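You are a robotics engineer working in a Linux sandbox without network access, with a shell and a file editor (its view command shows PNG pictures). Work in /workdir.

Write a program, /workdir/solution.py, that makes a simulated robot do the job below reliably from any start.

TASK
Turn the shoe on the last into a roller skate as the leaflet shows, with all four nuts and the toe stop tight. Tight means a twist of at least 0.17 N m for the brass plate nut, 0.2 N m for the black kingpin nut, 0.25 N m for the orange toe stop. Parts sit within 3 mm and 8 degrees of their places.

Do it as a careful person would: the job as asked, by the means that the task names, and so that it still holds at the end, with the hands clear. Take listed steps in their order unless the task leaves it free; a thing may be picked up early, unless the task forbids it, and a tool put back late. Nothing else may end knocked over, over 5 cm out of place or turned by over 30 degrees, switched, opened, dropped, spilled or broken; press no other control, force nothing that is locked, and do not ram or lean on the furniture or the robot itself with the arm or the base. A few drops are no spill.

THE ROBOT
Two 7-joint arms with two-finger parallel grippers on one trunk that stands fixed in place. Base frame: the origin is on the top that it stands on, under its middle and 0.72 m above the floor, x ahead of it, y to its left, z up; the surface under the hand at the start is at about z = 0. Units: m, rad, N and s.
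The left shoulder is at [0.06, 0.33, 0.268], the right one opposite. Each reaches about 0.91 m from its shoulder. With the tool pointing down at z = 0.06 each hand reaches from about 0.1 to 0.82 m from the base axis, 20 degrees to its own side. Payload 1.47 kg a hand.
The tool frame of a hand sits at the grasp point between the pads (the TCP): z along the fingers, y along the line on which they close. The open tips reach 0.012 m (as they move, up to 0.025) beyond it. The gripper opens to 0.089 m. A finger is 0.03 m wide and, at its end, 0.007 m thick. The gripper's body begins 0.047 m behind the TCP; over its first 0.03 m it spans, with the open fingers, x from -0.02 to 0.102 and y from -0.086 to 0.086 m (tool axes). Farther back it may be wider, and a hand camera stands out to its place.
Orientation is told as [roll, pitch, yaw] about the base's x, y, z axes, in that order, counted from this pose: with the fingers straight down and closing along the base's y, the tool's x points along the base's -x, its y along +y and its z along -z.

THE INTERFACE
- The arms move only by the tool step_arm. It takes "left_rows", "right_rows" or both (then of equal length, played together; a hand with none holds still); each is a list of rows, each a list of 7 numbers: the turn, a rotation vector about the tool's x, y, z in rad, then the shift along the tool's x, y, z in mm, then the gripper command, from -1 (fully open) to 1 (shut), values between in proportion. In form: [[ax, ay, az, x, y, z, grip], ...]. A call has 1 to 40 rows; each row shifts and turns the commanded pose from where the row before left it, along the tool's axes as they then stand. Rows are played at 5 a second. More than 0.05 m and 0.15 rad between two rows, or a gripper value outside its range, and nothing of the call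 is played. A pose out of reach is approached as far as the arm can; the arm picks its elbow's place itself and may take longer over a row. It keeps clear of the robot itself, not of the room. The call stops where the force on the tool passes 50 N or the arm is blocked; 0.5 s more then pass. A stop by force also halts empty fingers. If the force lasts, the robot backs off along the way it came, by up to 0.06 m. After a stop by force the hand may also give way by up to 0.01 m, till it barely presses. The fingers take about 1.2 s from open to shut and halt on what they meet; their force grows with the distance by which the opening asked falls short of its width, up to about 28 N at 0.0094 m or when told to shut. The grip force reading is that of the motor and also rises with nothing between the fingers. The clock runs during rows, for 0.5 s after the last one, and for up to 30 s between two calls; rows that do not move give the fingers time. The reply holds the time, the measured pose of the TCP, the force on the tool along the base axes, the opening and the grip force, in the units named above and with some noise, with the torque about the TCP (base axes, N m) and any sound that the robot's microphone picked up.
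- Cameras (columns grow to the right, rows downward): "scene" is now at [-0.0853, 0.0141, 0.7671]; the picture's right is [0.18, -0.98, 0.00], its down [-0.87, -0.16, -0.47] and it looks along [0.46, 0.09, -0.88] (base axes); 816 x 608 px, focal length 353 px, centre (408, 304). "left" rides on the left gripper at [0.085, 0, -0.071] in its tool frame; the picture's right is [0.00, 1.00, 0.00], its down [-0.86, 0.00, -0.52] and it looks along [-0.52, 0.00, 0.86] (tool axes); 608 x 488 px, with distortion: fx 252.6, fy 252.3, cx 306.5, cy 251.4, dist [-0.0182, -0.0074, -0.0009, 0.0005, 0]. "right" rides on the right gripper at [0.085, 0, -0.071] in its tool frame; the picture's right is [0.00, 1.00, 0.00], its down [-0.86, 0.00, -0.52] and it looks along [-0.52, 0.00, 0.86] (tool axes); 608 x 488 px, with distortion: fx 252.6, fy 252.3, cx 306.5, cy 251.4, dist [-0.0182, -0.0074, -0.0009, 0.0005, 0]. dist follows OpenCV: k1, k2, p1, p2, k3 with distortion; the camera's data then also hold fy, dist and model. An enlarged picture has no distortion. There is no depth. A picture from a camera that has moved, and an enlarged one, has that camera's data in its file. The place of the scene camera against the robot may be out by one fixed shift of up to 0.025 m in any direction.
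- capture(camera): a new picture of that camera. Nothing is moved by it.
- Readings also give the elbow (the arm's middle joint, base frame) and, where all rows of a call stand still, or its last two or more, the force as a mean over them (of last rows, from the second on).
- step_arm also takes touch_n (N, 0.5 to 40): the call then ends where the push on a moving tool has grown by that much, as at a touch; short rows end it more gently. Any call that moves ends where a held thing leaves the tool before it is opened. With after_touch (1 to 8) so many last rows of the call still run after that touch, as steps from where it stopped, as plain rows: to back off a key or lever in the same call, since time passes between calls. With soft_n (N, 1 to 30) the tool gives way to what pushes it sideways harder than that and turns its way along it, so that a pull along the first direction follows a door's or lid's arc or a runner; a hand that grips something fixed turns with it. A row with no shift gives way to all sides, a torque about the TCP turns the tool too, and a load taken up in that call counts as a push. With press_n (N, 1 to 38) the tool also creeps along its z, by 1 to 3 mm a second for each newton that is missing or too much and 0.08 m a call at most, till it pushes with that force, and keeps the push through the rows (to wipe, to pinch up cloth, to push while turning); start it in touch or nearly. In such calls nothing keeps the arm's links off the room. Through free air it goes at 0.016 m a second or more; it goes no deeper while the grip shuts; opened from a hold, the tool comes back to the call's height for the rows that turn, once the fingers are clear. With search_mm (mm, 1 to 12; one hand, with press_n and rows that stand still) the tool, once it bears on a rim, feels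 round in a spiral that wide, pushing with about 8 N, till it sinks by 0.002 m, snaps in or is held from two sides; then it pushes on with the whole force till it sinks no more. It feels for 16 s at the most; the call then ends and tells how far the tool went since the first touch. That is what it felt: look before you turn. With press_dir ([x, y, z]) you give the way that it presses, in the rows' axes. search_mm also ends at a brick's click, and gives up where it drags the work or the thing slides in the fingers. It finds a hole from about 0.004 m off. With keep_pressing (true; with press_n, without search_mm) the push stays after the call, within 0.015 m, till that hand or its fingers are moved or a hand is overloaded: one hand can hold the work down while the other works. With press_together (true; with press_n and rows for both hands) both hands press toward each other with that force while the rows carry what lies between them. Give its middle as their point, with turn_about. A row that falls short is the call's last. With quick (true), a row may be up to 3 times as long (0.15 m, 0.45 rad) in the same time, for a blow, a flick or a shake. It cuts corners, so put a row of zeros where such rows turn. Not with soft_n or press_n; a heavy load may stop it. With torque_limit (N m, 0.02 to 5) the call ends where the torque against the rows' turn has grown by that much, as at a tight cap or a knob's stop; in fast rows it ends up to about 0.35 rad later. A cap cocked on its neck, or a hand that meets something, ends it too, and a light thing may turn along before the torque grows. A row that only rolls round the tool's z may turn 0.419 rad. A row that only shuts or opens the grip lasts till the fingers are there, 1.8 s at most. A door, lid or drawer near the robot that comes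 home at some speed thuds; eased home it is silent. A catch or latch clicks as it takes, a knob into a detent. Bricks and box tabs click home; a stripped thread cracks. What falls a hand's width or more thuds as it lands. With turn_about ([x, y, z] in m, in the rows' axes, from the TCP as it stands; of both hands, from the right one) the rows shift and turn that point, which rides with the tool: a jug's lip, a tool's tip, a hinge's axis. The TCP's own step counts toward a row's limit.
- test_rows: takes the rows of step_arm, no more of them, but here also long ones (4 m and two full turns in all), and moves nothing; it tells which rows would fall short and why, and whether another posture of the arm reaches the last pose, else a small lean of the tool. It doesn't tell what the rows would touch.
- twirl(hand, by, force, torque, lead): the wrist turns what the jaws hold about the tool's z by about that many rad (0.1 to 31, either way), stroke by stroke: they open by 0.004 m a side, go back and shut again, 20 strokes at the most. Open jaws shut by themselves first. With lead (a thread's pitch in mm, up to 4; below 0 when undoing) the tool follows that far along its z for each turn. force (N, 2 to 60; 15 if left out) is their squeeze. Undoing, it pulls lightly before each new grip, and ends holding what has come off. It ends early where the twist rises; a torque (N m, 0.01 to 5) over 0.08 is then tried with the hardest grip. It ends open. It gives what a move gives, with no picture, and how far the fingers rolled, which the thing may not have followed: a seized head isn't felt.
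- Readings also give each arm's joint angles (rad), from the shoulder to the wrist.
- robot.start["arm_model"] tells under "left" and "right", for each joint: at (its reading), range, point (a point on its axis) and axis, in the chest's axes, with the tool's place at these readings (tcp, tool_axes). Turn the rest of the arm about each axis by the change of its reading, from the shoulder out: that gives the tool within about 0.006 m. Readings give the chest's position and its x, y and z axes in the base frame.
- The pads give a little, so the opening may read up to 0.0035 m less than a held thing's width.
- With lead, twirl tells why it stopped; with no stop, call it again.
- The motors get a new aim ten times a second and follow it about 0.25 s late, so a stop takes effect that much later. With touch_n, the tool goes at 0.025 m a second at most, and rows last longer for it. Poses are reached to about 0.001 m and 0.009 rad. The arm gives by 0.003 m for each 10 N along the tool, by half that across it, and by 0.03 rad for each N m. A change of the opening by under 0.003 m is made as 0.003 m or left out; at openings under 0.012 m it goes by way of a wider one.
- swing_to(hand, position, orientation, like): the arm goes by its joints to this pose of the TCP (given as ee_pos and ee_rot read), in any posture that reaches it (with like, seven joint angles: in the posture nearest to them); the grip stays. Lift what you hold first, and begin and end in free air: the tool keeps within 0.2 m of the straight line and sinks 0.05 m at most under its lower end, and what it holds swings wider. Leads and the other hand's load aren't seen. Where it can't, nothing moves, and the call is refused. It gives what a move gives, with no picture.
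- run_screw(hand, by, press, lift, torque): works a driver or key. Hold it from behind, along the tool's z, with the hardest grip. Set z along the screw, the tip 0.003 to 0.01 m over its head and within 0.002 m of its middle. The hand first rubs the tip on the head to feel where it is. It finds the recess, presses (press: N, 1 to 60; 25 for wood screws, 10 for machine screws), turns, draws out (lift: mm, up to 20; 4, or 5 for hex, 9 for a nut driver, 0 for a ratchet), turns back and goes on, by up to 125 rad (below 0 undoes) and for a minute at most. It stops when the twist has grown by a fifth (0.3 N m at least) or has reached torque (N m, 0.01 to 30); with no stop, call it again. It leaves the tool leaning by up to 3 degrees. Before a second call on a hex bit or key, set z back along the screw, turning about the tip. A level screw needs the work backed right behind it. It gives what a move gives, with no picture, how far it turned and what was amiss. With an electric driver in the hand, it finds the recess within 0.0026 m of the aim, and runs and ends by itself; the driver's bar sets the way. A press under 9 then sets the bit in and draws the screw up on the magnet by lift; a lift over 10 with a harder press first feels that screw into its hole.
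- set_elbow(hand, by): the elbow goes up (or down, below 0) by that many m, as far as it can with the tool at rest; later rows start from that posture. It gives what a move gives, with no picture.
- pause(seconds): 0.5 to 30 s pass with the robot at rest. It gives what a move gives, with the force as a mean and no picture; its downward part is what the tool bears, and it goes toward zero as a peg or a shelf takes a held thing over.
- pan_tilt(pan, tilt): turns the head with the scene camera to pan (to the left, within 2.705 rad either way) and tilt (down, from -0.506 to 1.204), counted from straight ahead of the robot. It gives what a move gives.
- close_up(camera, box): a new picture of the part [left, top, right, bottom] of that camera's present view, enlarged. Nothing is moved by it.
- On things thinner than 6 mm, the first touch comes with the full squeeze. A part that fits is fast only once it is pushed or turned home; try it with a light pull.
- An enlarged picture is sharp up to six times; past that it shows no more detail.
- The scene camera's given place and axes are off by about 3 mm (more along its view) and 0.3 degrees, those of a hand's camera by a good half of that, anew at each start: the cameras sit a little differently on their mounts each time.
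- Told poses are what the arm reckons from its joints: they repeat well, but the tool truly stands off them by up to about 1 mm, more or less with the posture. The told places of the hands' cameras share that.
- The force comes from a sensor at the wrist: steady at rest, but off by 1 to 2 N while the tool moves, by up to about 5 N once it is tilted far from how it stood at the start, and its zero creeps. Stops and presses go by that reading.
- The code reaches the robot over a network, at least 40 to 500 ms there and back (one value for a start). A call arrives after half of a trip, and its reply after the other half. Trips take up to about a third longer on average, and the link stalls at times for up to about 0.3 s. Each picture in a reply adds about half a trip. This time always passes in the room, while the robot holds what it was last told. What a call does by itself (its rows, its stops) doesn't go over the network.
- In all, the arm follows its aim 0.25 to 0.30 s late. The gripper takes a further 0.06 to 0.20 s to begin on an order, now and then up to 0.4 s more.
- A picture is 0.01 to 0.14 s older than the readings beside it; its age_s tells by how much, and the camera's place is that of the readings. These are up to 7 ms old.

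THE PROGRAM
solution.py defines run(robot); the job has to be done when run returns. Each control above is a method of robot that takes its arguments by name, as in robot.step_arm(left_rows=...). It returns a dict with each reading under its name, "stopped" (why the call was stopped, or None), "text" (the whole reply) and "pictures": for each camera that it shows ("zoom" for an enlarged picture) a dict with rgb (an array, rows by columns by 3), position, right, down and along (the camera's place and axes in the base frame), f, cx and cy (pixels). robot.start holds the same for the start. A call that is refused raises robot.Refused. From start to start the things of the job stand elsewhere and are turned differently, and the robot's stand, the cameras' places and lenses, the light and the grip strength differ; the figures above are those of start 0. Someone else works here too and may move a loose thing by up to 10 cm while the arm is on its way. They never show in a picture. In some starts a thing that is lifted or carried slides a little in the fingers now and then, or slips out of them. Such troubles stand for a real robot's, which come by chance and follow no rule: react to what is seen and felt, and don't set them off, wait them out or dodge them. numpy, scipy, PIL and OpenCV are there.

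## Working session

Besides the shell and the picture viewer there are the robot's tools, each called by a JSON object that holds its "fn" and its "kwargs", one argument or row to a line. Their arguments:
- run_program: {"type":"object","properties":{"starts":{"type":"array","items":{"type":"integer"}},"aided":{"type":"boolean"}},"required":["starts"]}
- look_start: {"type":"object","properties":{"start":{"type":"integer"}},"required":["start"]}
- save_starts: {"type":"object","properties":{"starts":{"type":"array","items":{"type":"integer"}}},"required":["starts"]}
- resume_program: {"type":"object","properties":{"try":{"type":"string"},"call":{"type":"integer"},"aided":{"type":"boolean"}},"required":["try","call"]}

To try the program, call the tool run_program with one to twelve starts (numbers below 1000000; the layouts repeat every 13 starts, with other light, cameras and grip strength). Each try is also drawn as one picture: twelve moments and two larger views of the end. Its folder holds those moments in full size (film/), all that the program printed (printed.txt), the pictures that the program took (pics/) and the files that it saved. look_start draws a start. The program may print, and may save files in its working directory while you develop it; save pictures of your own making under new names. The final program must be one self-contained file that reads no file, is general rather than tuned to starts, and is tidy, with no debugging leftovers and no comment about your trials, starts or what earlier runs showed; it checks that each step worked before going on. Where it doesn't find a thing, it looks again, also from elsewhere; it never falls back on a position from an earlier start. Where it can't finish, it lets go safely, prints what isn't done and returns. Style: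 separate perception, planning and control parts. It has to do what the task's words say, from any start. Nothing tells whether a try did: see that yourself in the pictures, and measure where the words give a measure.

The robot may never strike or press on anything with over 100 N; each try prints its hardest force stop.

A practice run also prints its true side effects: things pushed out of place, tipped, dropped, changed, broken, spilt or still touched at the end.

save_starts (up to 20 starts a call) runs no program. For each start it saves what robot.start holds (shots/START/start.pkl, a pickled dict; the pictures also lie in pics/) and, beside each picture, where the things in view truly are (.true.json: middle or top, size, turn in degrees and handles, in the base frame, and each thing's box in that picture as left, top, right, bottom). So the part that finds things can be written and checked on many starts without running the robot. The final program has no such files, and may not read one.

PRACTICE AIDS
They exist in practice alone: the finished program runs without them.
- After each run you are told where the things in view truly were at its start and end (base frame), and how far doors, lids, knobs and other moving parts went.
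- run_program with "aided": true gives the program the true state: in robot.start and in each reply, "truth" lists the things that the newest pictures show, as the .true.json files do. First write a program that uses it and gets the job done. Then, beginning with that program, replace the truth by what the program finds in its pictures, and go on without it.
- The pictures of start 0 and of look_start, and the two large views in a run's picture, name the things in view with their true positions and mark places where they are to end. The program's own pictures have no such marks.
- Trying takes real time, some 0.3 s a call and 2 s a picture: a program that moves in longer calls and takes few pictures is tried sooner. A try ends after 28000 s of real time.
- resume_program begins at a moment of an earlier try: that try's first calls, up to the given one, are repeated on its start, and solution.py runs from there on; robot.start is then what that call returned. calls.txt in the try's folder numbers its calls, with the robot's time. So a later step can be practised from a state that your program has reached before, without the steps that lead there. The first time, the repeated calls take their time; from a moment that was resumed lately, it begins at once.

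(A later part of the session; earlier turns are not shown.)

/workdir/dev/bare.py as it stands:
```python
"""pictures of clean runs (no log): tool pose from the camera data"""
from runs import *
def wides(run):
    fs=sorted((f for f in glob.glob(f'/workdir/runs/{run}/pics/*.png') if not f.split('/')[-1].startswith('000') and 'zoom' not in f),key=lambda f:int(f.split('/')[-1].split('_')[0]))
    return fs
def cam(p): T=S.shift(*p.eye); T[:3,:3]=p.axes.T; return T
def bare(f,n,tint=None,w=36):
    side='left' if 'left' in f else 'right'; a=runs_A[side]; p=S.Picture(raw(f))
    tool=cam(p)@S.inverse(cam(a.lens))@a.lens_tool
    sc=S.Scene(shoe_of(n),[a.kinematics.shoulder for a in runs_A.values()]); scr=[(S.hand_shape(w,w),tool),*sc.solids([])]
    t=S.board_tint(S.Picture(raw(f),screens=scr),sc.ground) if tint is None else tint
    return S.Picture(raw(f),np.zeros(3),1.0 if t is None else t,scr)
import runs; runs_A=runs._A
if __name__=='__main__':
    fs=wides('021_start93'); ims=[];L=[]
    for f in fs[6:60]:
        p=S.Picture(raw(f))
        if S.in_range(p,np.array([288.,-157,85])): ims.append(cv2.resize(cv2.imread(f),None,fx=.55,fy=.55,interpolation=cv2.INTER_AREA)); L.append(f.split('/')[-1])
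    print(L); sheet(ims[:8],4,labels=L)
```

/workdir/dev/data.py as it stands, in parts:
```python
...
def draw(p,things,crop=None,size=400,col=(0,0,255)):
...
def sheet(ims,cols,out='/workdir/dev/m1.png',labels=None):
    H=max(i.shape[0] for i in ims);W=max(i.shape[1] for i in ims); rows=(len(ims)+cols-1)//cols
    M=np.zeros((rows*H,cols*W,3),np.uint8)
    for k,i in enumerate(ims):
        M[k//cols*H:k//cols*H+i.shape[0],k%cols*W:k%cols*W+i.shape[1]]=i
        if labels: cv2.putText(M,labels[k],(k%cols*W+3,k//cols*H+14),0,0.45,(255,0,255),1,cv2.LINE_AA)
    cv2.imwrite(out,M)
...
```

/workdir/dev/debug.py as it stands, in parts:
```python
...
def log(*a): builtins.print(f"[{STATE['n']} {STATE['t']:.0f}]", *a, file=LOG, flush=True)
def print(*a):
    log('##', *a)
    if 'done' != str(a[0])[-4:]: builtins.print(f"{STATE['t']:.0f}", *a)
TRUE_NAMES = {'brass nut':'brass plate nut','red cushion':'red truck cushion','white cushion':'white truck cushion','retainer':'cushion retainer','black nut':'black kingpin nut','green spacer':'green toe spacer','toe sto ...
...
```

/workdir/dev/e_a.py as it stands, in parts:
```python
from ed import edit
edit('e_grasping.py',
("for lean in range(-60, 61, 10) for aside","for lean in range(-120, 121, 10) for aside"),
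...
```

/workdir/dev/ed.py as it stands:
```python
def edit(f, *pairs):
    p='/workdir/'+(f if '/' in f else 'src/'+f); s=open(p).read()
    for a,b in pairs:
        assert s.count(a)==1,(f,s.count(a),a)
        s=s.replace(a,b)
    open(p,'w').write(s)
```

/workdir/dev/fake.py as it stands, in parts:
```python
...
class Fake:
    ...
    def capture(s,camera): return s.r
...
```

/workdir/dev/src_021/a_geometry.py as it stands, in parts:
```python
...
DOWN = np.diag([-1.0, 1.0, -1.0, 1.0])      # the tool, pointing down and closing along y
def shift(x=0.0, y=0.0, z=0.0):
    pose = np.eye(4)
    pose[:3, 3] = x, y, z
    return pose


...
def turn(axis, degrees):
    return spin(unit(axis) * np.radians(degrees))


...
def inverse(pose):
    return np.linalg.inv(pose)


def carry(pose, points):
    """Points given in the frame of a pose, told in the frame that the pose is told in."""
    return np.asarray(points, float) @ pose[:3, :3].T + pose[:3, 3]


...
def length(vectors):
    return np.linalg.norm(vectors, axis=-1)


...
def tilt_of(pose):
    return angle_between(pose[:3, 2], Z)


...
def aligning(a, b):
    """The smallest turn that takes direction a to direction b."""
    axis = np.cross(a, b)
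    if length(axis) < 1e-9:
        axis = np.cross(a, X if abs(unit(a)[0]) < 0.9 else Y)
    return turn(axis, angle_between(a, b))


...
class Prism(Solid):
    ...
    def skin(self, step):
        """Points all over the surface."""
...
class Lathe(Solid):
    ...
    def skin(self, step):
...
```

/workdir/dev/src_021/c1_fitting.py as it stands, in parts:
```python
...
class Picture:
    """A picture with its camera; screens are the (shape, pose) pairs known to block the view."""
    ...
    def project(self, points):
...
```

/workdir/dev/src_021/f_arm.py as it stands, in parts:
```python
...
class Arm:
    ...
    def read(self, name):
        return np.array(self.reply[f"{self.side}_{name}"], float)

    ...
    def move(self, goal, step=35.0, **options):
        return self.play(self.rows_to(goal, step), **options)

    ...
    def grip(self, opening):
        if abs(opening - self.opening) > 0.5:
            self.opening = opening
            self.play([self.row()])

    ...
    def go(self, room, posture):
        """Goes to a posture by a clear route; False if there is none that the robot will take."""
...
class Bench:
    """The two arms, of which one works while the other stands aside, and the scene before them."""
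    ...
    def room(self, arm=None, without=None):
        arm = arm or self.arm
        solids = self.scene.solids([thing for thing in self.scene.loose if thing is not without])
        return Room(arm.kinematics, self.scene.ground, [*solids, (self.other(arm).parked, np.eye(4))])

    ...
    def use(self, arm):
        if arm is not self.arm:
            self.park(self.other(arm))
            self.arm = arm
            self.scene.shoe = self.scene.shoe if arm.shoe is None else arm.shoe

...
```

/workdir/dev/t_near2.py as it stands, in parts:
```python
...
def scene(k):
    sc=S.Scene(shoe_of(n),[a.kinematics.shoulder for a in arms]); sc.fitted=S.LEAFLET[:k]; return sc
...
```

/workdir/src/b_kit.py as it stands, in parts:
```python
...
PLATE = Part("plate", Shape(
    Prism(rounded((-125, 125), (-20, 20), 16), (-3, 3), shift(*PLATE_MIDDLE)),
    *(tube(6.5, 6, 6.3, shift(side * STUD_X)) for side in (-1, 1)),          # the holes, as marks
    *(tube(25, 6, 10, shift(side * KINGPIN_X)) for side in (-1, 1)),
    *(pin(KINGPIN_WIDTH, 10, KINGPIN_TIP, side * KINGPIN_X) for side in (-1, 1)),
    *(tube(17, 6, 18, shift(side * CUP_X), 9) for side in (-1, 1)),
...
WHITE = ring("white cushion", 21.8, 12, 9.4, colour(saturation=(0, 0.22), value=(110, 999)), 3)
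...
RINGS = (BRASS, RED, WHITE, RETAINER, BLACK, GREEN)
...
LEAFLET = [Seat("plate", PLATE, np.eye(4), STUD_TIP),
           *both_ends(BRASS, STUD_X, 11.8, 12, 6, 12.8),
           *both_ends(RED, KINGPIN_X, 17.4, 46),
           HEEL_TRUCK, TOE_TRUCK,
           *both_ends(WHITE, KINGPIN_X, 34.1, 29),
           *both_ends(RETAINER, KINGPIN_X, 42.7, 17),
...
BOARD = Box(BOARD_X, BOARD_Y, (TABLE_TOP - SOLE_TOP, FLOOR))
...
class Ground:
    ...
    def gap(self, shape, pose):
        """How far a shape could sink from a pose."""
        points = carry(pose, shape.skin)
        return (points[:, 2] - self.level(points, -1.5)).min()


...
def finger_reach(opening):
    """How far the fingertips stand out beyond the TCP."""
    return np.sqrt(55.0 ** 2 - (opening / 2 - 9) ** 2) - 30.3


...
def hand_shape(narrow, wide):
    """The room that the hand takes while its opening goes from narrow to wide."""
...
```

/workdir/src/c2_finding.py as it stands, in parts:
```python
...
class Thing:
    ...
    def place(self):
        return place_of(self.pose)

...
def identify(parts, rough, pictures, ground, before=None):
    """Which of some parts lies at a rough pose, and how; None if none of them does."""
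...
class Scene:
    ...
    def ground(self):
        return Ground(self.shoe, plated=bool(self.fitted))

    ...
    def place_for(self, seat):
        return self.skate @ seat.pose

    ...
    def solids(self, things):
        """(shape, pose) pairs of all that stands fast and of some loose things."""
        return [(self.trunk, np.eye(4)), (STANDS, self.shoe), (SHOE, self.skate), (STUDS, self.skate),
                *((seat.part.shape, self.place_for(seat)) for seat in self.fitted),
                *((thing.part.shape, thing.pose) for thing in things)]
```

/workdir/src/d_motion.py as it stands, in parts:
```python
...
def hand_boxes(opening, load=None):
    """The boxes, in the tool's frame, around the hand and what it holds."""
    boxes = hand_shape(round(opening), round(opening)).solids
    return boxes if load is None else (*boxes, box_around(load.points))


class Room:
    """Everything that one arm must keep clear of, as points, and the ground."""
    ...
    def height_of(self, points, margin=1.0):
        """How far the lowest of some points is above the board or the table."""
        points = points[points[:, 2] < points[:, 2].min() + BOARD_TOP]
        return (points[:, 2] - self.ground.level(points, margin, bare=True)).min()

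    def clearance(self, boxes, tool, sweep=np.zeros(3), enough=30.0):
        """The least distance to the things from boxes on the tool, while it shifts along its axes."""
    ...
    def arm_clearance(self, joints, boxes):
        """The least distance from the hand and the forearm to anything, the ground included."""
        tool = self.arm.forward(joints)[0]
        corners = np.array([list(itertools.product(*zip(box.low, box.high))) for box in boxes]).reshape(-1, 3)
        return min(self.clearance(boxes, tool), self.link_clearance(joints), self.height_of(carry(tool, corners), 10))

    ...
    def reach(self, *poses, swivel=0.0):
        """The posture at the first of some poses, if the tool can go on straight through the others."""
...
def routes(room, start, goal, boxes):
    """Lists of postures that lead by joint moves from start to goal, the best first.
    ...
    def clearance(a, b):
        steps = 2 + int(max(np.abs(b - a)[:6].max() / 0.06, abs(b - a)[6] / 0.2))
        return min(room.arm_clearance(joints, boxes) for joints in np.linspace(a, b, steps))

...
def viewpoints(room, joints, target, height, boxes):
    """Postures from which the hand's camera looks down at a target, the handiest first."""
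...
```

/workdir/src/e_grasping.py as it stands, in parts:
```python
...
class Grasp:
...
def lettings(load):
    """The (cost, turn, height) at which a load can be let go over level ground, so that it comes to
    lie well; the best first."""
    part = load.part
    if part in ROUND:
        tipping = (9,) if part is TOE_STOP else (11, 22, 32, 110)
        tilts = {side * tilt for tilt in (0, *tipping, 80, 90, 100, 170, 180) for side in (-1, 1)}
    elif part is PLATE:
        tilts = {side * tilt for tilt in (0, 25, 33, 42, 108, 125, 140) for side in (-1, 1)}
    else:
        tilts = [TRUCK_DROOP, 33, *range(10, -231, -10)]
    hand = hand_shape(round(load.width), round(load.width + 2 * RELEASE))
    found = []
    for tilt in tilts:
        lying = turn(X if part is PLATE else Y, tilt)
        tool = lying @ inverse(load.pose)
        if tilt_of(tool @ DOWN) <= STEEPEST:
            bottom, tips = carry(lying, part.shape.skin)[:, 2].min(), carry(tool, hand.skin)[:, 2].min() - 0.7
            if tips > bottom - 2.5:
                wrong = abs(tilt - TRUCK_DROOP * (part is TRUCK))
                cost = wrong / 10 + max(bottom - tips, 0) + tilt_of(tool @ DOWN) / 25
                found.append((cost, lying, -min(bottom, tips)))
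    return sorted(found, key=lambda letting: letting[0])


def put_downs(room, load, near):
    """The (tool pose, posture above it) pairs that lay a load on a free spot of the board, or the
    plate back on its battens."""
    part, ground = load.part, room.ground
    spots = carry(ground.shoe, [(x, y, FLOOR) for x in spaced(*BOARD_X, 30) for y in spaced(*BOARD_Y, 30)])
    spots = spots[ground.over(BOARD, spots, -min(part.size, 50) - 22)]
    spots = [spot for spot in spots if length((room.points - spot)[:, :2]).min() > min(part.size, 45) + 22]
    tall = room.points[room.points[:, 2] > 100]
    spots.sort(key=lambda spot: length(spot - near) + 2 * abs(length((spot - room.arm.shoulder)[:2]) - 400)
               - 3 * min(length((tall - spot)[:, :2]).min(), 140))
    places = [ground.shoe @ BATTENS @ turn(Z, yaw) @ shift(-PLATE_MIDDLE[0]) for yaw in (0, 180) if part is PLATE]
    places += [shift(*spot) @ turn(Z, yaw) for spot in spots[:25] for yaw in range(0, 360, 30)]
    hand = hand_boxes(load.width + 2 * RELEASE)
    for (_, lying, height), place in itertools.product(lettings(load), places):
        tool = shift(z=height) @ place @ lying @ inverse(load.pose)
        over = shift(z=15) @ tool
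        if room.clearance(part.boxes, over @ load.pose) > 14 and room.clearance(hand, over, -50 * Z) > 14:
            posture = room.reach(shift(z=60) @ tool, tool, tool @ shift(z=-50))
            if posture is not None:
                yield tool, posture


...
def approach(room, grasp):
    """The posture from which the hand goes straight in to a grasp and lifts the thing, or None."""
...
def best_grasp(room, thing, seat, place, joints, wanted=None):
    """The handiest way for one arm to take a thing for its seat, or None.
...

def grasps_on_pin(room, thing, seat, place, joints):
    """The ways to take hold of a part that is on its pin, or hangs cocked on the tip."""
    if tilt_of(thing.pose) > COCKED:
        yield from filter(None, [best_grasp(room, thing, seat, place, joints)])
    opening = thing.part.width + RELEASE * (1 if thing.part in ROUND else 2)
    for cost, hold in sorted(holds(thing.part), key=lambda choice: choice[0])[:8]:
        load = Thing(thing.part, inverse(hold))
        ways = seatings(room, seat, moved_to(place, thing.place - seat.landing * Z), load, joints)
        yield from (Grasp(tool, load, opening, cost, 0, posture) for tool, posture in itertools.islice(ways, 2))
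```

```bash
cd /workdir/dev; export OMP_NUM_THREADS=1; cat > e1.py <<'EOF'
from ed import edit
edit('e_grasping.py',
("""        tool = shift(z=height) @ place @ lying @ inverse(load.pose)
        over = shift(z=15) @ tool
""","""        top = (place @ lying)[:3, 2]
        if part is PLATE and top[2] < 0 < top[:2] @ (ground.shoe - place)[:2, 3]:
            continue                        # the shoe would be in the way of the next grasp
        tool = shift(z=height) @ place @ lying @ inverse(load.pose)
        over = shift(z=15) @ tool
"""))
EOF
python3 e1.py; timeout 560 python3 t_pchain.py; cat x_drop3.py
```

```text
15 93 [144] r c15.6 tilt54 w6 let42@412,67 > [-0] l c0.5 tilt0 w40 > direct 1s
13 ((400, 40), 90, 0, 112) [112] l c13.4 tilt22 w6 let42@412,67 > [0] l c0.5 tilt0 w40 > direct 1s
13 ((400, 40), 90, 0, -112) [-112] l c21.0 tilt8 w8 let-108@392,304 > [-112] l c13.2 tilt22 w6 let-42@412,22 > [-0] l c0.5 tilt0 w40 > direct 1s
13 ((400, 40), -80, 0, 180) [180] l c23.1 tilt0 w40 let140@392,304 > [112] l c13.2 tilt22 w6 let42@412,67 > [0] l c0.5 tilt0 w40 > direct 1s
13 ((380, 50), 180, 35, 0) [0] l c1.6 tilt35 w40 > direct 0s
13 ((380, 50), 180, 35, 180) [180] l c24.2 tilt35 w40 let140@392,304 > [112] l c13.2 tilt22 w6 let42@412,67 > [0] l c0.5 tilt0 w40 > direct 1s
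13 ((380, 50), 170, 35, 90) [90] l c12.7 tilt35 w6 let42@412,67 > [0] l c0.5 tilt0 w40 > direct 1s
13 ((380, 0), 150, 30, -130) [-130] r c14.8 tilt48 w6 let-42@412,22 > [-0] l c0.5 tilt0 w40 > direct 1s
13 ((270, 250), -90, 38, 20) [20] l c12.7 tilt39 w8 let-0@412,67 > [-0] l c0.5 tilt0 w40 > direct 1s
13 ((270, 250), -90, 38, 160) [160] l c25.0 tilt42 w40 let140@392,304 > [112] l c13.2 tilt22 w6 let42@412,67 > [0] l c0.5 tilt0 w40 > direct 1s
16 ((400, 40), 90, 0, 112) [112] l c13.4 tilt22 w6 let42@412,67 > [0] l c0.5 tilt0 w40 > direct 1s
16 ((400, 40), 90, 0, -112) [-112] l c21.0 tilt8 w8 let-108@332,274 > [-112] l c13.2 tilt22 w6 let-42@412,22 > [-0] l c0.5 tilt0 w40 > direct 1s
16 ((400, 40), -80, 0, 180) [180] l c23.1 tilt0 w40 let-140@272,274 > [-112] l c14.9 tilt37 w6 let-42@412,22 > [-0] l c0.5 tilt0 w40 > direct 1s
16 ((380, 50), 180, 35, 0) [0] l c1.6 tilt35 w40 > direct 0s
16 ((380, 50), 180, 35, 180) [180] l c24.2 tilt35 w40 > STUCK 0s
16 ((380, 50), 170, 35, 90) [90] l c12.7 tilt35 w6 let42@412,67 > [0] l c0.5 tilt0 w40 > direct 1s
16 ((380, 0), 150, 30, -130) [-130] r c14.8 tilt48 w6 let-42@412,22 > [-0] l c0.5 tilt0 w40 > direct 1s
16 ((270, 250), -90, 38, 20) [20] l c12.7 tilt39 w8 let-0@412,67 > [-0] l c0.5 tilt0 w40 > direct 1s
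16 ((270, 250), -90, 38, 160) [160] l c25.0 tilt42 w40 > STUCK 1s


# DEV ONLY: forced drops near the skate, in the first steps or in the later ones; nuts believed upside down
DROP = dict(rng=None, done=Counter(), flipped=set(), count=0)
def rng_of(bench):
    if DROP['rng'] is None:
        DROP['rng'] = np.random.default_rng(int(abs(np.sum(bench.robot.start['pictures']['scene']['rgb'], dtype=np.int64)) % 100000))
        DROP['early'] = DROP['rng'].random() < 0.33
        STATE['limit'] = 1700 if DROP['early'] else 2500
        if DROP['early']: del LEAFLET[5:]
        log('## MODE', 'early' if DROP['early'] else 'late')
    return DROP['rng']
_bring_over = bring_over
def bring_over(bench, seat):
    arm, rng = bench.arm, rng_of(bench)
    room = bench.room()
    first = next(seatings(room, seat, bench.scene.place_for(seat), arm.load, arm.joints), None)
    chances = {PLATE: 0.9, BRASS: 0.3, RED: 0.7} if DROP['early'] else {TRUCK: 0.6, WHITE: 0.25, RETAINER: 0.25, BLACK: 0.4, GREEN: 0.4, TOE_STOP: 0.6}
    if first is not None:
        DROP['done'][seat] += 1
        route = next(routes(room, arm.joints, first[1], hand_boxes(arm.width, arm.load)), None)
        if DROP['done'][seat] == 1 and DROP['count'] < 4 and rng.random() < chances.get(seat.part, 0) and route is not None:
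            DROP['count'] += 1
            u = len(route) - 1 + rng.uniform(0.45, 1.05); k = int(u)
            for via in route[:k]: arm.swing(via)
            if k < len(route): arm.swing(arm.joints + (u - k) * (route[k] - arm.joints))
            load, arm.load = arm.load, None
            log('## FORCED DROP', seat.name, place_of(arm.tool @ load.pose))
            arm.grip(load.width + 14); arm.grip(0); arm.load = load
            arm.check_load(); log('## (it stayed)')
    return _bring_over(bench, seat)
_get_ready = get_ready
def get_ready(bench, thing, seat):
    rng = rng_of(bench)
    if thing.part is (BRASS if DROP['early'] else BLACK) and thing.part not in DROP['flipped']:
        DROP['flipped'].add(thing.part)
        if rng.random() < (0.7 if DROP['early'] else 0.3): thing.pose = thing.pose @ turn(X, 180); log('## BELIEF FLIPPED'); DROP['done'][seat] += 1; DROP['count'] += 1
    return _get_ready(bench, thing, seat)
```

```bash
cd /workdir/dev; export OMP_NUM_THREADS=1; sed -i 's/(0, 25, 33, 42, 108, 125, 140)/(0, 25, 33, 42, 108, 125, 140, 165)/' ../src/e_grasping.py; cat > x_rake.py <<'EOF'


# DEV ONLY: does a ring follow a fingertip that presses on it?
def _run(robot):
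    bench = Bench(robot); arm = bench.arms[0]; bench.use(arm); scene = bench.scene
    scene.shoe = shift(267, 34, 151) @ turn(Z, 90)
    def truth(name, near):
        robot.capture(camera='scene'); a = STATE['truth']; robot.capture(camera='left')
        t = min((t for t in a + STATE['truth'] if t['name'] == name), key=lambda t: length(1000 * np.array(t['centre']) - near))
        return 1000 * np.array(t['centre']), t['tilt']
    things = [(t['name'], 1000 * np.array(t['centre'])) for t in robot.start['truth'] if t['name'] in ('brass plate nut', 'red truck cushion', 'white truck cushion', 'black kingpin nut') and t['tilt'] < 3]
    things = [t for i, t in enumerate(things) if all(length(t[1] - u[1]) > 1 for u in things[:i])]
    log('##', things)
    parts = {v: k for k, v in TRUE_NAMES.items()}; parts = {TRUE_NAMES[p.name]: p for p in RINGS}
    scene.loose = [Thing(parts[n], shift(*c)) for n, c in things]
    arm.grip(0); hand = hand_shape(0, 0)
    plans = itertools.cycle([(0, 0), (60, 90), (20, 0), (50, 0), (68, 90), (40, 90)])
    for thing, (name, c) in list(zip(scene.loose, things)) * 1:
        tilt, roll = next(plans); room = bench.room(arm, thing); done = False
        for heading in range(0, 360, 20):
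            R = turn(Z, heading) @ turn(Y, -tilt) @ DOWN @ turn(Z, roll)
            R = R if R[2, 0] >= -1e-6 else R @ turn(Z, 180)
            tips = carry(R, hand.skin[hand.skin[:, 2] > 15]); low = tips[tips[:, 2] < tips[:, 2].min() + 0.3].mean(0)
            way = -(turn(Z, heading)[:3, 0])
            tool = shift(*(thing.place + 6 * Z - 3 * way - low)) @ R; end = shift(*(35 * way)) @ tool
            if min(room.clearance(hand.solids, p) for p in (tool, end)) < 12 or room.height_of(carry(tool, hand.skin)) < 2: continue
            if not scene.ground.over(BOARD, thing.place + 45 * way) or length((room.points - thing.place - 35 * way)[:, :2]).min() < 25: continue
            posture = room.reach(shift(z=50) @ tool, tool, end)
            if posture is None or not arm.go(room, posture): continue
            arm.move(shift(z=6) @ tool, 10); s = arm.move(shift(z=-4) @ tool, 2, touch_n=3); z = arm.tool[2, 3] - tool[2, 3]
            s2 = arm.move(shift(*(35 * way)) @ arm.aim, 3, press_n=5, press_dir=(-arm.tool[2, :3]).tolist()); z2 = arm.tool[2, 3] - tool[2, 3]
            arm.move(shift(z=50) @ arm.aim, 10)
            c2, t2 = truth(name, c + 20 * way)
            print(name, tilt, roll, 'touch', bool(s), round(z, 1), round(z2, 1), s2, 'moved', round((c2 - c) @ way, 1), 'aside', round(length(np.cross(c2 - c, way)), 1), 'tilt', t2)
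            thing.pose = shift(*c2); done = True; break
        if not done: print(name, tilt, roll, 'no plan')
EOF
./build.sh dev/debug.py dev/x_rake.py
```

```text
2310 solution.py
```

{"fn": "run_program", "kwargs": {
  "starts": [10,3],
  "aided": true
}}

```text
start 10: the program ran to its end; ended at 66 s after 38 calls; force stops 0; side effects: none; picture: runs/022_start10/film.png
truly, at the start (base frame, m): blue skate plate middle [0.412, 0.053, 0.049], turned 90.0 degrees; red truck cushion middle [0.44, 0.305, 0.017], turned 88.0 degrees; skate truck middle [0.193, -0.179, 0.035], turned -9.0 degrees; white truck cushion middle [0.221, 0.358, 0.017], turned 144.0 degrees; cushion retainer middle [0.287, 0.369, 0.021], turned 90.0 degrees; red truck cushion middle [0.39, 0.398, 0.017], turned -78.0 degrees; skate truck middle [0.389, -0.288, 0.035], turned -93.0 degrees; white truck cushion middle [0.201, 0.432, 0.017], turned -60.0 degrees; cushion retainer middle [0.287, 0.431, 0.021], turned 90.0 degrees; green toe spacer middle [0.305, -0.179, 0.016], turned 141.0 degrees; brass plate nut middle [0.463, 0.238, 0.017], turned 2.0 degrees; black kingpin nut middle [0.404, 0.463, 0.017], turned -151.0 degrees; brass plate nut middle [0.462, 0.369, 0.017], turned 178.0 degrees; black kingpin nut middle [0.387, 0.283, 0.017], turned -166.0 degrees; orange toe stop middle [0.372, -0.122, 0.027], turned -170.0 degrees; skate shoe middle [0.267, 0.05, 0.09], turned 90.0 degrees
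truly, at the end (base frame, m): blue skate plate middle [0.412, 0.053, 0.049], turned 90.0 degrees; red truck cushion middle [0.44, 0.305, 0.017], turned 90.0 degrees; skate truck middle [0.193, -0.179, 0.035], turned -9.0 degrees; white truck cushion middle [0.221, 0.358, 0.017], turned 144.0 degrees; cushion retainer middle [0.287, 0.369, 0.021], turned 90.0 degrees; red truck cushion middle [0.389, 0.398, 0.017], turned -78.0 degrees; skate truck middle [0.389, -0.288, 0.035], turned -93.0 degrees; cushion retainer middle [0.287, 0.431, 0.021], turned 90.0 degrees; green toe spacer middle [0.305, -0.179, 0.016], turned 141.0 degrees; brass plate nut middle [0.463, 0.238, 0.017], turned 2.0 degrees; black kingpin nut middle [0.404, 0.462, 0.017], turned -151.0 degrees; brass plate nut middle [0.451, 0.365, 0.021], turned 110.0 degrees; black kingpin nut middle [0.387, 0.283, 0.017], turned -166.0 degrees; orange toe stop middle [0.372, -0.122, 0.027], turned -170.0 degrees; skate board middle [0.317, 0.05, 0.018], turned 90.0 degrees; skate shoe middle [0.267, 0.05, 0.09], turned 90.0 degrees
16 red truck cushion 0 0 touch True 0.2 -1.0 None moved 0.0 aside 0.0 tilt 0
16 white truck cushion 60 90 no plan
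26 red truck cushion 20 0 touch True -0.1 -6.7 None moved 1.0 aside 0.0 tilt 0
41 white truck cushion 50 0 touch True -0.5 -6.8 None moved 0.0 aside 0.0 tilt 0
41 brass plate nut 68 90 no plan
56 black kingpin nut 40 90 touch True -0.5 -7.4 None moved 1.0 aside 0.2 tilt 0
66 brass plate nut 0 0 touch True 0.0 -2.1 None moved 11.7 aside 4.0 tilt 90
66 black kingpin nut 60 90 no plan
end 65.7 cpu 1

start 3: the program ran to its end; ended at 106 s after 48 calls; force stops 0; side effects: none; picture: runs/022_start3/film.png
truly, at the start (base frame, m): blue skate plate middle [0.412, 0.053, 0.049], turned 90.0 degrees; red truck cushion middle [0.231, 0.384, 0.017], turned 168.0 degrees; skate truck middle [0.314, -0.264, 0.035], turned 11.0 degrees; white truck cushion middle [0.415, 0.449, 0.017], turned -154.0 degrees; cushion retainer middle [0.287, 0.369, 0.021], turned 90.0 degrees; red truck cushion middle [0.464, 0.175, 0.017], turned -41.0 degrees; skate truck middle [0.222, -0.313, 0.035], turned 174.0 degrees; white truck cushion middle [0.434, 0.226, 0.017], turned -105.0 degrees; cushion retainer middle [0.287, 0.431, 0.021], turned 90.0 degrees; green toe spacer middle [0.211, -0.216, 0.016], turned -35.0 degrees; brass plate nut middle [0.36, 0.347, 0.017], turned 76.0 degrees; black kingpin nut middle [0.176, 0.311, 0.017], turned -5.0 degrees; brass plate nut middle [0.463, -0.033, 0.017], turned -171.0 degrees; black kingpin nut middle [0.402, 0.372, 0.017], turned -161.0 degrees; orange toe stop middle [0.296, -0.156, 0.027], turned 86.0 degrees; skate shoe middle [0.267, 0.05, 0.09], turned 90.0 degrees
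truly, at the end (base frame, m): blue skate plate middle [0.409, 0.052, 0.049], turned 92.0 degrees; red truck cushion middle [0.231, 0.384, 0.017], turned 168.0 degrees; skate truck middle [0.314, -0.264, 0.035], turned 11.0 degrees; white truck cushion middle [0.415, 0.449, 0.017], turned -153.0 degrees; cushion retainer middle [0.287, 0.369, 0.021], turned 90.0 degrees; red truck cushion middle [0.434, 0.178, 0.017], turned -37.0 degrees; skate truck middle [0.222, -0.313, 0.035], turned 174.0 degrees; white truck cushion middle [0.434, 0.226, 0.017], turned -105.0 degrees; cushion retainer middle [0.287, 0.431, 0.021], turned 90.0 degrees; green toe spacer middle [0.211, -0.216, 0.016], turned -35.0 degrees; brass plate nut middle [0.36, 0.347, 0.017], turned 76.0 degrees; black kingpin nut middle [0.176, 0.311, 0.017], turned -4.0 degrees; brass plate nut middle [0.463, -0.033, 0.017], turned -171.0 degrees; black kingpin nut middle [0.402, 0.372, 0.017], turned -161.0 degrees; orange toe stop middle [0.296, -0.156, 0.027], turned 86.0 degrees; skate board middle [0.317, 0.05, 0.018], turned 90.0 degrees
7 red truck cushion 0 0 no plan
19 white truck cushion 60 90 touch True 1.1 -11.0 None moved 0.0 aside 0.0 tilt 0
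34 red truck cushion 20 0 touch True -0.3 -1.1 None moved 29.0 aside 46.0 tilt 0
53 white truck cushion 50 0 touch True -0.6 -9.3 None moved 0.0 aside 0.0 tilt 0
53 brass plate nut 68 90 no plan
66 black kingpin nut 40 90 touch True -0.7 -4.9 None moved 0.0 aside 0.0 tilt 0
85 brass plate nut 0 0 touch True -0.1 -2.1 None moved 0.0 aside 0.0 tilt 0
104 black kingpin nut 60 90 touch True 2.1 -10.9 None moved 0.0 aside 0.0 tilt 0
end 104.1 cpu 2
```

```bash
cd /workdir/dev; export OMP_NUM_THREADS=1; cat > e1.py <<'EOF'
from ed import edit
edit('e_grasping.py',
("""def grasps_on_pin(room, thing, seat, place, joints):
""",'''def nudges(room, thing):
    """The ways in which the shut fingers can push a round part out into the open, as (the posture
    from which they go straight in, the tool's pose behind the part, the push); the best first."""
    def freedom(place, points=room.points[room.points[:, 2] > bottom + 3]):
        return min(length((points - place)[:, :2]).min(), 70)

    def is_clear(push):
        path = [thing.place + share * push for share in (0.25, 0.5, 0.75, 1)]
        return room.ground.over(BOARD, path[-1], -20) and min(freedom(place, low) for place in path) > radius

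    hand, radius = hand_shape(0, 0), thing.part.width / 2
    bottom, top = thing.points[:, 2].min(), thing.points[:, 2].max()
    low = room.points[(room.points[:, 2] > bottom + 3) & (room.points[:, 2] < top + 20)]
    pushes = [turn(Z, heading)[:3, 0] * way for heading in range(0, 360, 15) for way in (30, 60)]
    pushes = [push for push in pushes if is_clear(push) and freedom(thing.place + push) > freedom(thing.place) + 8]
    for push, tilt, roll in itertools.product(sorted(pushes, key=lambda push: -freedom(thing.place + push)),
                                              sorted(range(-65, 66, 13), key=abs), range(0, 360, 90)):
        attitude = turn(X, tilt) @ DOWN @ turn(Z, roll)
        points = carry(attitude, hand.skin)
        face = points[points[:, 2] < points[:, 2].min() + top - bottom - 3]
        if length(face).max() < 50:         # only the fingertips come down to the part
            behind = -(face[:, 0].max() + radius + 4), -face[:, 1].mean(), 1.5 - face[:, 2].min()
            tool = shift(*thing.place[:2], bottom) @ aligning(X, push) @ shift(*behind) @ attitude
            poses = tool @ shift(z=-85), tool, shift(*push) @ tool, shift(*push) @ tool @ shift(z=-60)
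            if all(room.clearance(hand.solids, pose, -60 * Z, enough=3) > 2 for pose in poses[1:3]):
                posture = room.reach(*poses)
                if posture is not None:
                    yield posture, tool, push


def grasps_on_pin(room, thing, seat, place, joints):
'''))
EOF
python3 e1.py; python3 - <<'EOF'
import re
f='/workdir/src/e_grasping.py'; s=open(f).read()
s=s.replace("""    def freedom(place, points=room.points[room.points[:, 2] > bottom + 3]):
        return min(length((points - place)[:, :2]).min(), 70)
""","""    def freedom(place, height=np.inf):
        points = room.points[(room.points[:, 2] > bottom + 3) & (room.points[:, 2] < height)]
        return length((points - place)[:, :2]).min(initial=70)
""").replace("freedom(place, low)","freedom(place, top + 20)").replace("""    low = room.points[(room.points[:, 2] > bottom + 3) & (room.points[:, 2] < top + 20)]
""","")
open(f,'w').write(s)
EOF
cat > t_nudge.py <<'EOF'
from t_near2 import *
def one(a):
    k,x,y=a; seat=S.LEAFLET[k]; part=seat.part; sc=scene(k); t=time.time()
    pose=S.shift(x,y,30); pose=S.shift(z=-sc.ground.gap(part.shape,pose))@pose
    th=S.Thing(part,pose)
    for a in sorted(arms,key=lambda a:abs(a.kinematics.shoulder[1]-y)):
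        room=S.Room(a.kinematics,sc.ground,sc.solids([])+[(arms[a is arms[0]].parked,np.eye(4))])
        g=next(S.nudges(room,th),None)
        view=next(S.viewpoints(room,a.parking,th.place,170,S.hand_boxes(30)),None) is not None
        if g is not None: return f'{x} {y} {a.side} view {view} tilt {S.tilt_of(g[1]@S.DOWN):.0f} y_up {g[1][2,1]:.1f} to {th.place+g[2]} {time.time()-t:.0f}s'
    return f'{x} {y} none {time.time()-t:.0f}s'
with mp.Pool(2) as p:
    for r in p.imap(one,[(8,*at) for at in ((229,168),(225,150),(245,150),(245,165),(267,150),(267,165),(290,150),(245,-90),(267,-90),(267,-80),(225,-80),(190,30),(192,-20),(192,90),(186,10))]+[(2,342,100),(10,345,30)]): print(r,flush=True)
EOF
timeout 500 python3 t_nudge.py
```

```text
229 168 none 1s
225 150 none 1s
245 150 none 1s
245 165 none 1s
267 150 none 1s
267 165 none 1s
290 150 none 1s
245 -90 none 1s
267 -90 none 1s
267 -80 none 1s
225 -80 none 1s
190 30 none 0s
192 -20 none 0s
192 90 none 0s
186 10 none 0s
342 100 left view True tilt 52 y_up 0.0 to [342. 160.  17.] 0s
345 30 none 1s
```

```bash
cd /workdir/dev; export OMP_NUM_THREADS=1; cat > t_n2.py <<'EOF'
from t_near2 import *
import collections
sc=scene(8); a=arms[0]; room=S.Room(a.kinematics,sc.ground,sc.solids([])+[(arms[1].parked,np.eye(4))])
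hand=S.hand_shape(0,0)
for tilt in range(0,70,13):
  for roll in (0,90,180,270):
    pts=S.carry(S.turn(S.X,tilt)@S.DOWN@S.turn(S.Z,roll),hand.skin); face=pts[pts[:,2]<pts[:,2].min()+9]
    print(tilt,roll,round(S.length(face).max()),end='; ')
print()
for at in ((229,168),(267,165),(267,-90),(190,30)):
    C=collections.Counter(); cl=room.clearance; re=room.reach; G=[]
    def c2(*a,**k): r=cl(*a,**k); C['cl',r>2]+=1; return r
    def r2(*a,**k): r=re(*a,**k); C['reach',r is not None]+=1; G.append((round(S.tilt_of(a[1]@S.DOWN)),S.carry(a[1],S.WRIST).round().tolist())); return r
    room.clearance=c2; room.reach=r2
    print(at,next(S.nudges(room,S.Thing(S.WHITE,S.shift(*at,17))),None) is not None,dict(C),G[:6])
    room.clearance=cl; room.reach=re
EOF
python3 t_n2.py
```

```text
0 0 29; 0 90 29; 0 180 29; 0 270 29; 13 0 29; 13 90 29; 13 180 29; 13 270 29; 26 0 29; 26 90 29; 26 180 29; 26 270 29; 39 0 29; 39 90 29; 39 180 29; 39 270 129; 52 0 77; 52 90 29; 52 180 77; 52 270 135; 65 0 82; 65 90 101; 65 180 82; 65 270 139; 
(229, 168) False {('cl', np.False_): 476} []
(267, 165) False {('cl', np.False_): 364} []
(267, -90) False {('cl', np.False_): 672} []
(190, 30) False {} []
```

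```bash
cd /workdir/dev; export OMP_NUM_THREADS=1; cat > e1.py <<'EOF'
from ed import edit
edit('e_grasping.py',
("sorted(range(-65, 66, 13), key=abs)","sorted(range(-60, 61, 10), key=abs)"),
("""        face = points[points[:, 2] < points[:, 2].min() + top - bottom - 3]
        if length(face).max() < 50:         # only the fingertips come down to the part
""","""        face = points[(points[:, 2] < points[:, 2].min() + top - bottom - 3) & (hand.skin[:, 2] > 0)]
        if len(face) and face[:, 2].min() == points[:, 2].min():
"""))
EOF
python3 e1.py; timeout 500 python3 t_nudge.py; python3 t_n2.py | tail -4
```

```text
229 168 none 1s
225 150 none 1s
245 150 none 1s
245 165 none 1s
267 150 none 1s
267 165 none 1s
290 150 none 1s
245 -90 none 2s
267 -90 none 2s
267 -80 none 1s
225 -80 none 1s
190 30 none 0s
192 -20 none 0s
192 90 none 0s
186 10 none 0s
342 100 left view True tilt 50 y_up 0.0 to [342. 160.  17.] 1s
345 30 none 1s
(229, 168) False {('cl', np.False_): 748, ('cl', np.True_): 1} []
(267, 165) False {('cl', np.False_): 572} []
(267, -90) False {('cl', np.False_): 1056} []
(190, 30) False {} []
```

```bash
cd /workdir/dev; export OMP_NUM_THREADS=1; python3 - <<'EOF'
import re
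f='/workdir/src/e_grasping.py'; s=open(f).read()
a=s.index('def nudges'); b=s.index('def grasps_on_pin'); open('/workdir/dev/nudges_old.py','w').write(s[a:b]); open(f,'w').write(s[:a]+s[b:])
EOF
cat > t_n3.py <<'EOF'
from t_near2 import *
sc=scene(8); sc.plate=S.shift(2.5,1); a=arms[0]; room=S.Room(a.kinematics,sc.ground,sc.solids([])+[(arms[1].parked,np.eye(4))])
th=S.Thing(S.WHITE,S.shift(229,168,17)); pose=th.pose
names='f1 f2 f3 f4 f5 f6'.split(); names=[n for n in names for _ in (0,1)]+'b1 b2 box cam arm wrist'.split()
def scan(yaw):
  R=[]
  for lean in range(-68,69,4):
    for aside in (-10,0,10):
      for short in (0,2,3.5):
        hold=S.turn(S.Y,lean)@S.DOWN@S.shift(-aside,0,3-short-S.finger_reach(21.8)); tool=pose@S.turn(S.Z,yaw)@hold
        hand=S.hand_shape(22,29); gap=room.clearance(hand.solids,tool,-60*S.Z,enough=8)
        if gap>0.7:
            h=room.height_of(S.carry(tool,hand.skin))
            if h>0.6:
                load=S.Thing(S.WHITE,S.inverse(hold)); g=S.Grasp(tool,load,29,0,85)
                R.append((round(gap,1),yaw,lean,aside,short,round(h,1),bool(S.lettings(load)),S.approach(room,g) is not None,S.carry(tool,S.WRIST).round().tolist()))
  return R
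with mp.Pool(2) as p: R=sum(p.map(scan,range(0,360,5)),[])
ok=[r for r in R if r[-2]]; print(len(R),len(ok))
for r in sorted(ok)[::-1][:14]: print(r)
print(S.best_grasp(room,th,S.LEAFLET[8],sc.place_for(S.LEAFLET[8]),a.parking))
EOF
time python3 t_n3.py
```

```text
86 13
(np.float64(6.1), 85, 64, -10, 3.5, np.float64(1.3), True, True, [250.0, 407.0, 145.0])
(np.float64(4.7), 85, 64, -10, 2, np.float64(0.6), True, True, [250.0, 406.0, 145.0])
(np.float64(3.6), 90, 60, -10, 3.5, np.float64(1.5), True, True, [229.0, 399.0, 162.0])
(np.float64(2.3), 90, 60, -10, 2, np.float64(0.7), True, True, [229.0, 397.0, 161.0])
(np.float64(2.1), 75, 64, -10, 3.5, np.float64(1.3), True, True, [291.0, 400.0, 145.0])
(np.float64(1.7), 185, 60, -10, 3.5, np.float64(1.5), True, True, [-1.0, 148.0, 162.0])
(np.float64(1.5), 185, 60, -10, 2, np.float64(0.7), True, True, [0.0, 148.0, 161.0])
(np.float64(1.5), 85, 60, -10, 3.5, np.float64(1.5), True, True, [249.0, 398.0, 162.0])
(np.float64(1.2), 190, 60, -10, 3.5, np.float64(1.5), True, True, [2.0, 128.0, 162.0])
(np.float64(1.2), 190, 60, -10, 2, np.float64(0.7), True, True, [3.0, 128.0, 161.0])
(np.float64(1.1), 75, 64, -10, 2, np.float64(0.6), True, True, [291.0, 399.0, 145.0])
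(np.float64(0.8), 85, 60, -10, 2, np.float64(0.7), True, True, [249.0, 397.0, 161.0])
(np.float64(0.8), 65, 68, -10, 3.5, np.float64(1.1), True, True, [334.0, 393.0, 128.0])
Grasp(tool=array([[ -0. ,  -1. ,  -0. , 229. ],
       [ -0.5,   0. ,  -0.9, 183.5],
       [  0.9,   0. ,  -0.5,  37.5],
       [  0. ,   0. ,   0. ,   1. ]]), load=Thing(part=Part(name='white cushion', shape=<S.Shape object at 0x7f211177de00>, width=21.8, colour=((-40, 320), (0, 0.22), (110, 999)), bite=3, count=2, twist=0.0), pose=array([[ -0.5,   0. ,   0.9, -10. ],
       [  0. ,   1. ,   0. ,   0. ],
       [ -0.9,  -0. ,  -0.5,  23.7],
       [  0. ,   0. ,   0. ,   1. ]]), quality=1.0, failed=[]), opening=33.8, cost=np.float64(23.09756978747146), run_up=85, ready=array([-1.5, -0.3,  0.9,  3. ,  1. ,  1.4, -3. ]))
real	0m14.459s
user	0m18.784s
sys	0m0.076s
```

```bash
cd /workdir/dev; export OMP_NUM_THREADS=1; cat > t_n4.py <<'EOF'
from bare import *
from t_near2 import scene,arms
fs=sorted((f for f in glob.glob('/workdir/runs/021_start95/pics/*.png') if not f.split('/')[-1].startswith('000')),key=lambda f:int(f.split('/')[-1].split('_')[0]))
c=np.array([229.,168,17]); sc=scene(8); sc.plate=S.shift(2.5,1); ims=[];L=[]
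sc.loose=[S.Thing(S.RETAINER,S.shift(287,369,21)),S.Thing(S.RETAINER,S.shift(287,431,21)),S.Thing(S.BLACK,S.shift(373,401,17)),S.Thing(S.BLACK,S.shift(396,468,17))]
a=arms[0]; room=S.Room(a.kinematics,sc.ground,sc.solids(sc.loose)+[(arms[1].parked,np.eye(4))])
last=None
for f in fs[150:330]:
    if 'zoom' not in f: last=f; continue
    p=S.Picture(raw(f))
    if S.length(p.project(c)-p.size/2)<60 and p.focal[0]>600:
        w=bare(last,95); p=S.Picture(raw(f),np.zeros(3),w.tint,sc.solids([]))
        th=S.identify([S.WHITE],S.shift(*c),[p],sc.ground)
        print(f[-13:],p.eye,th and (th.place,round(S.tilt_of(th.pose)),round(th.quality,2)))
        ims.append(draw(p,[(S.WHITE.shape,th.pose if th else S.shift(*c))],3,300)); L.append(f[-13:])
        if th and len(ims)<4:
            t=time.time(); g=S.best_grasp(room,th,S.LEAFLET[8],sc.place_for(S.LEAFLET[8]),a.parking)
            print('   ',g and (g.cost,g.ready,[len(r) for r in S.routes(room,a.parking,g.ready,S.hand_boxes(34))],room.arm_clearance(g.ready,S.hand_boxes(34))),round(time.time()-t))
sheet(ims[:8],4,labels=L)
EOF
time python3 t_n4.py
```

```text
/549_zoom.png [170.5 -67.  278.5] None
/625_zoom.png [ 90.8 128.2 278.2] (array([228.8, 168.2,  17. ]), 0, np.float64(0.44))
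    (np.float64(23.025706775993157), array([-1.5, -0.3,  0.9,  3. ,  1. ,  1.4, -3. ]), [1, 2, 2, 3, 4], np.float64(30.0)) 10
real	0m13.451s
user	0m13.173s
sys	0m0.099s
```

```bash
cd /workdir/dev; export OMP_NUM_THREADS=1; sed -i 's/for f in fs\[150:330\]/for f in fs[60:]/; s/len(ims)<4/len(ims)<7/' t_n4.py; time python3 t_n4.py | cut -c1-200
```

```text
/458_zoom.png [180.3 225.5 185.8] (array([229.7, 168.4,  17. ]), 0, np.float64(0.92))
    (np.float64(22.99567876389733), array([-1.5, -0.3,  0.9,  3. ,  1. ,  1.4, -3. ]), [1, 2, 2, 3, 4], np.float64(30.0)) 10
/474_zoom.png [101.9 216.  315. ] (array([227.7, 168.1,  17. ]), 0, np.float64(0.51))
    None 4
/488_zoom.png [100.6 216.8 315.3] (array([227.7, 168.3,  17. ]), 0, np.float64(0.54))
    None 3
/549_zoom.png [170.5 -67.  278.5] None
/625_zoom.png [ 90.8 128.2 278.2] (array([228.8, 168.2,  17. ]), 0, np.float64(0.44))
    (np.float64(23.025706775993157), array([-1.5, -0.3,  0.9,  3. ,  1. ,  1.4, -3. ]), [1, 2, 2, 3, 4], np.float64(30.0)) 4
/858_zoom.png [147.6 228.4 219.1] (array([227. , 169.5,  17. ]), 0, np.float64(0.79))
    (np.float64(25.102915066357163), array([ 2. , -0. ,  0. ,  2.8, -0.8,  1.3,  2.9]), [], np.float64(2.515170829795217)) 4
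/870_zoom.png [204.7 302.3 315.4] (array([227.7, 169.5,  17. ]), 0, np.float64(0.79))
/890_zoom.png [102.  216.4 315.6] (array([228.1, 168.1,  17. ]), 0, np.float64(0.55))
/947_zoom.png [170.  -67.5 278.1] None
1011_zoom.png [ 90.  128.7 278.8] (array([229., 168.,  17.]), 0, np.float64(0.6))
1060_zoom.png [156.7 172.3 218.1] (array([229.5, 168.5,  17. ]), 0, np.float64(0.81))
1251_zoom.png [251.4 302.8 315.3] (array([227.9, 169.4,  17. ]), 0, np.float64(0.77))
1265_zoom.png [251.8 303.3 314.9] (array([227.9, 169.8,  17. ]), 0, np.float64(0.84))
1302_zoom.png [120.3 157.8 278.6] (array([229.3, 167.9,  17. ]), 0, np.float64(0.72))
1329_zoom.png [283.8 -19.9 418.7] None
1392_zoom.png [133.4 177.9 547.5] (array([228.5, 168.3,  18.9]), 10, np.float64(0.81))
1636_zoom.png [253.  302.8 317.3] (array([228. , 169.6,  17. ]), 0, np.float64(0.84))
real	0m43.180s
user	0m41.995s
sys	0m0.341s
```

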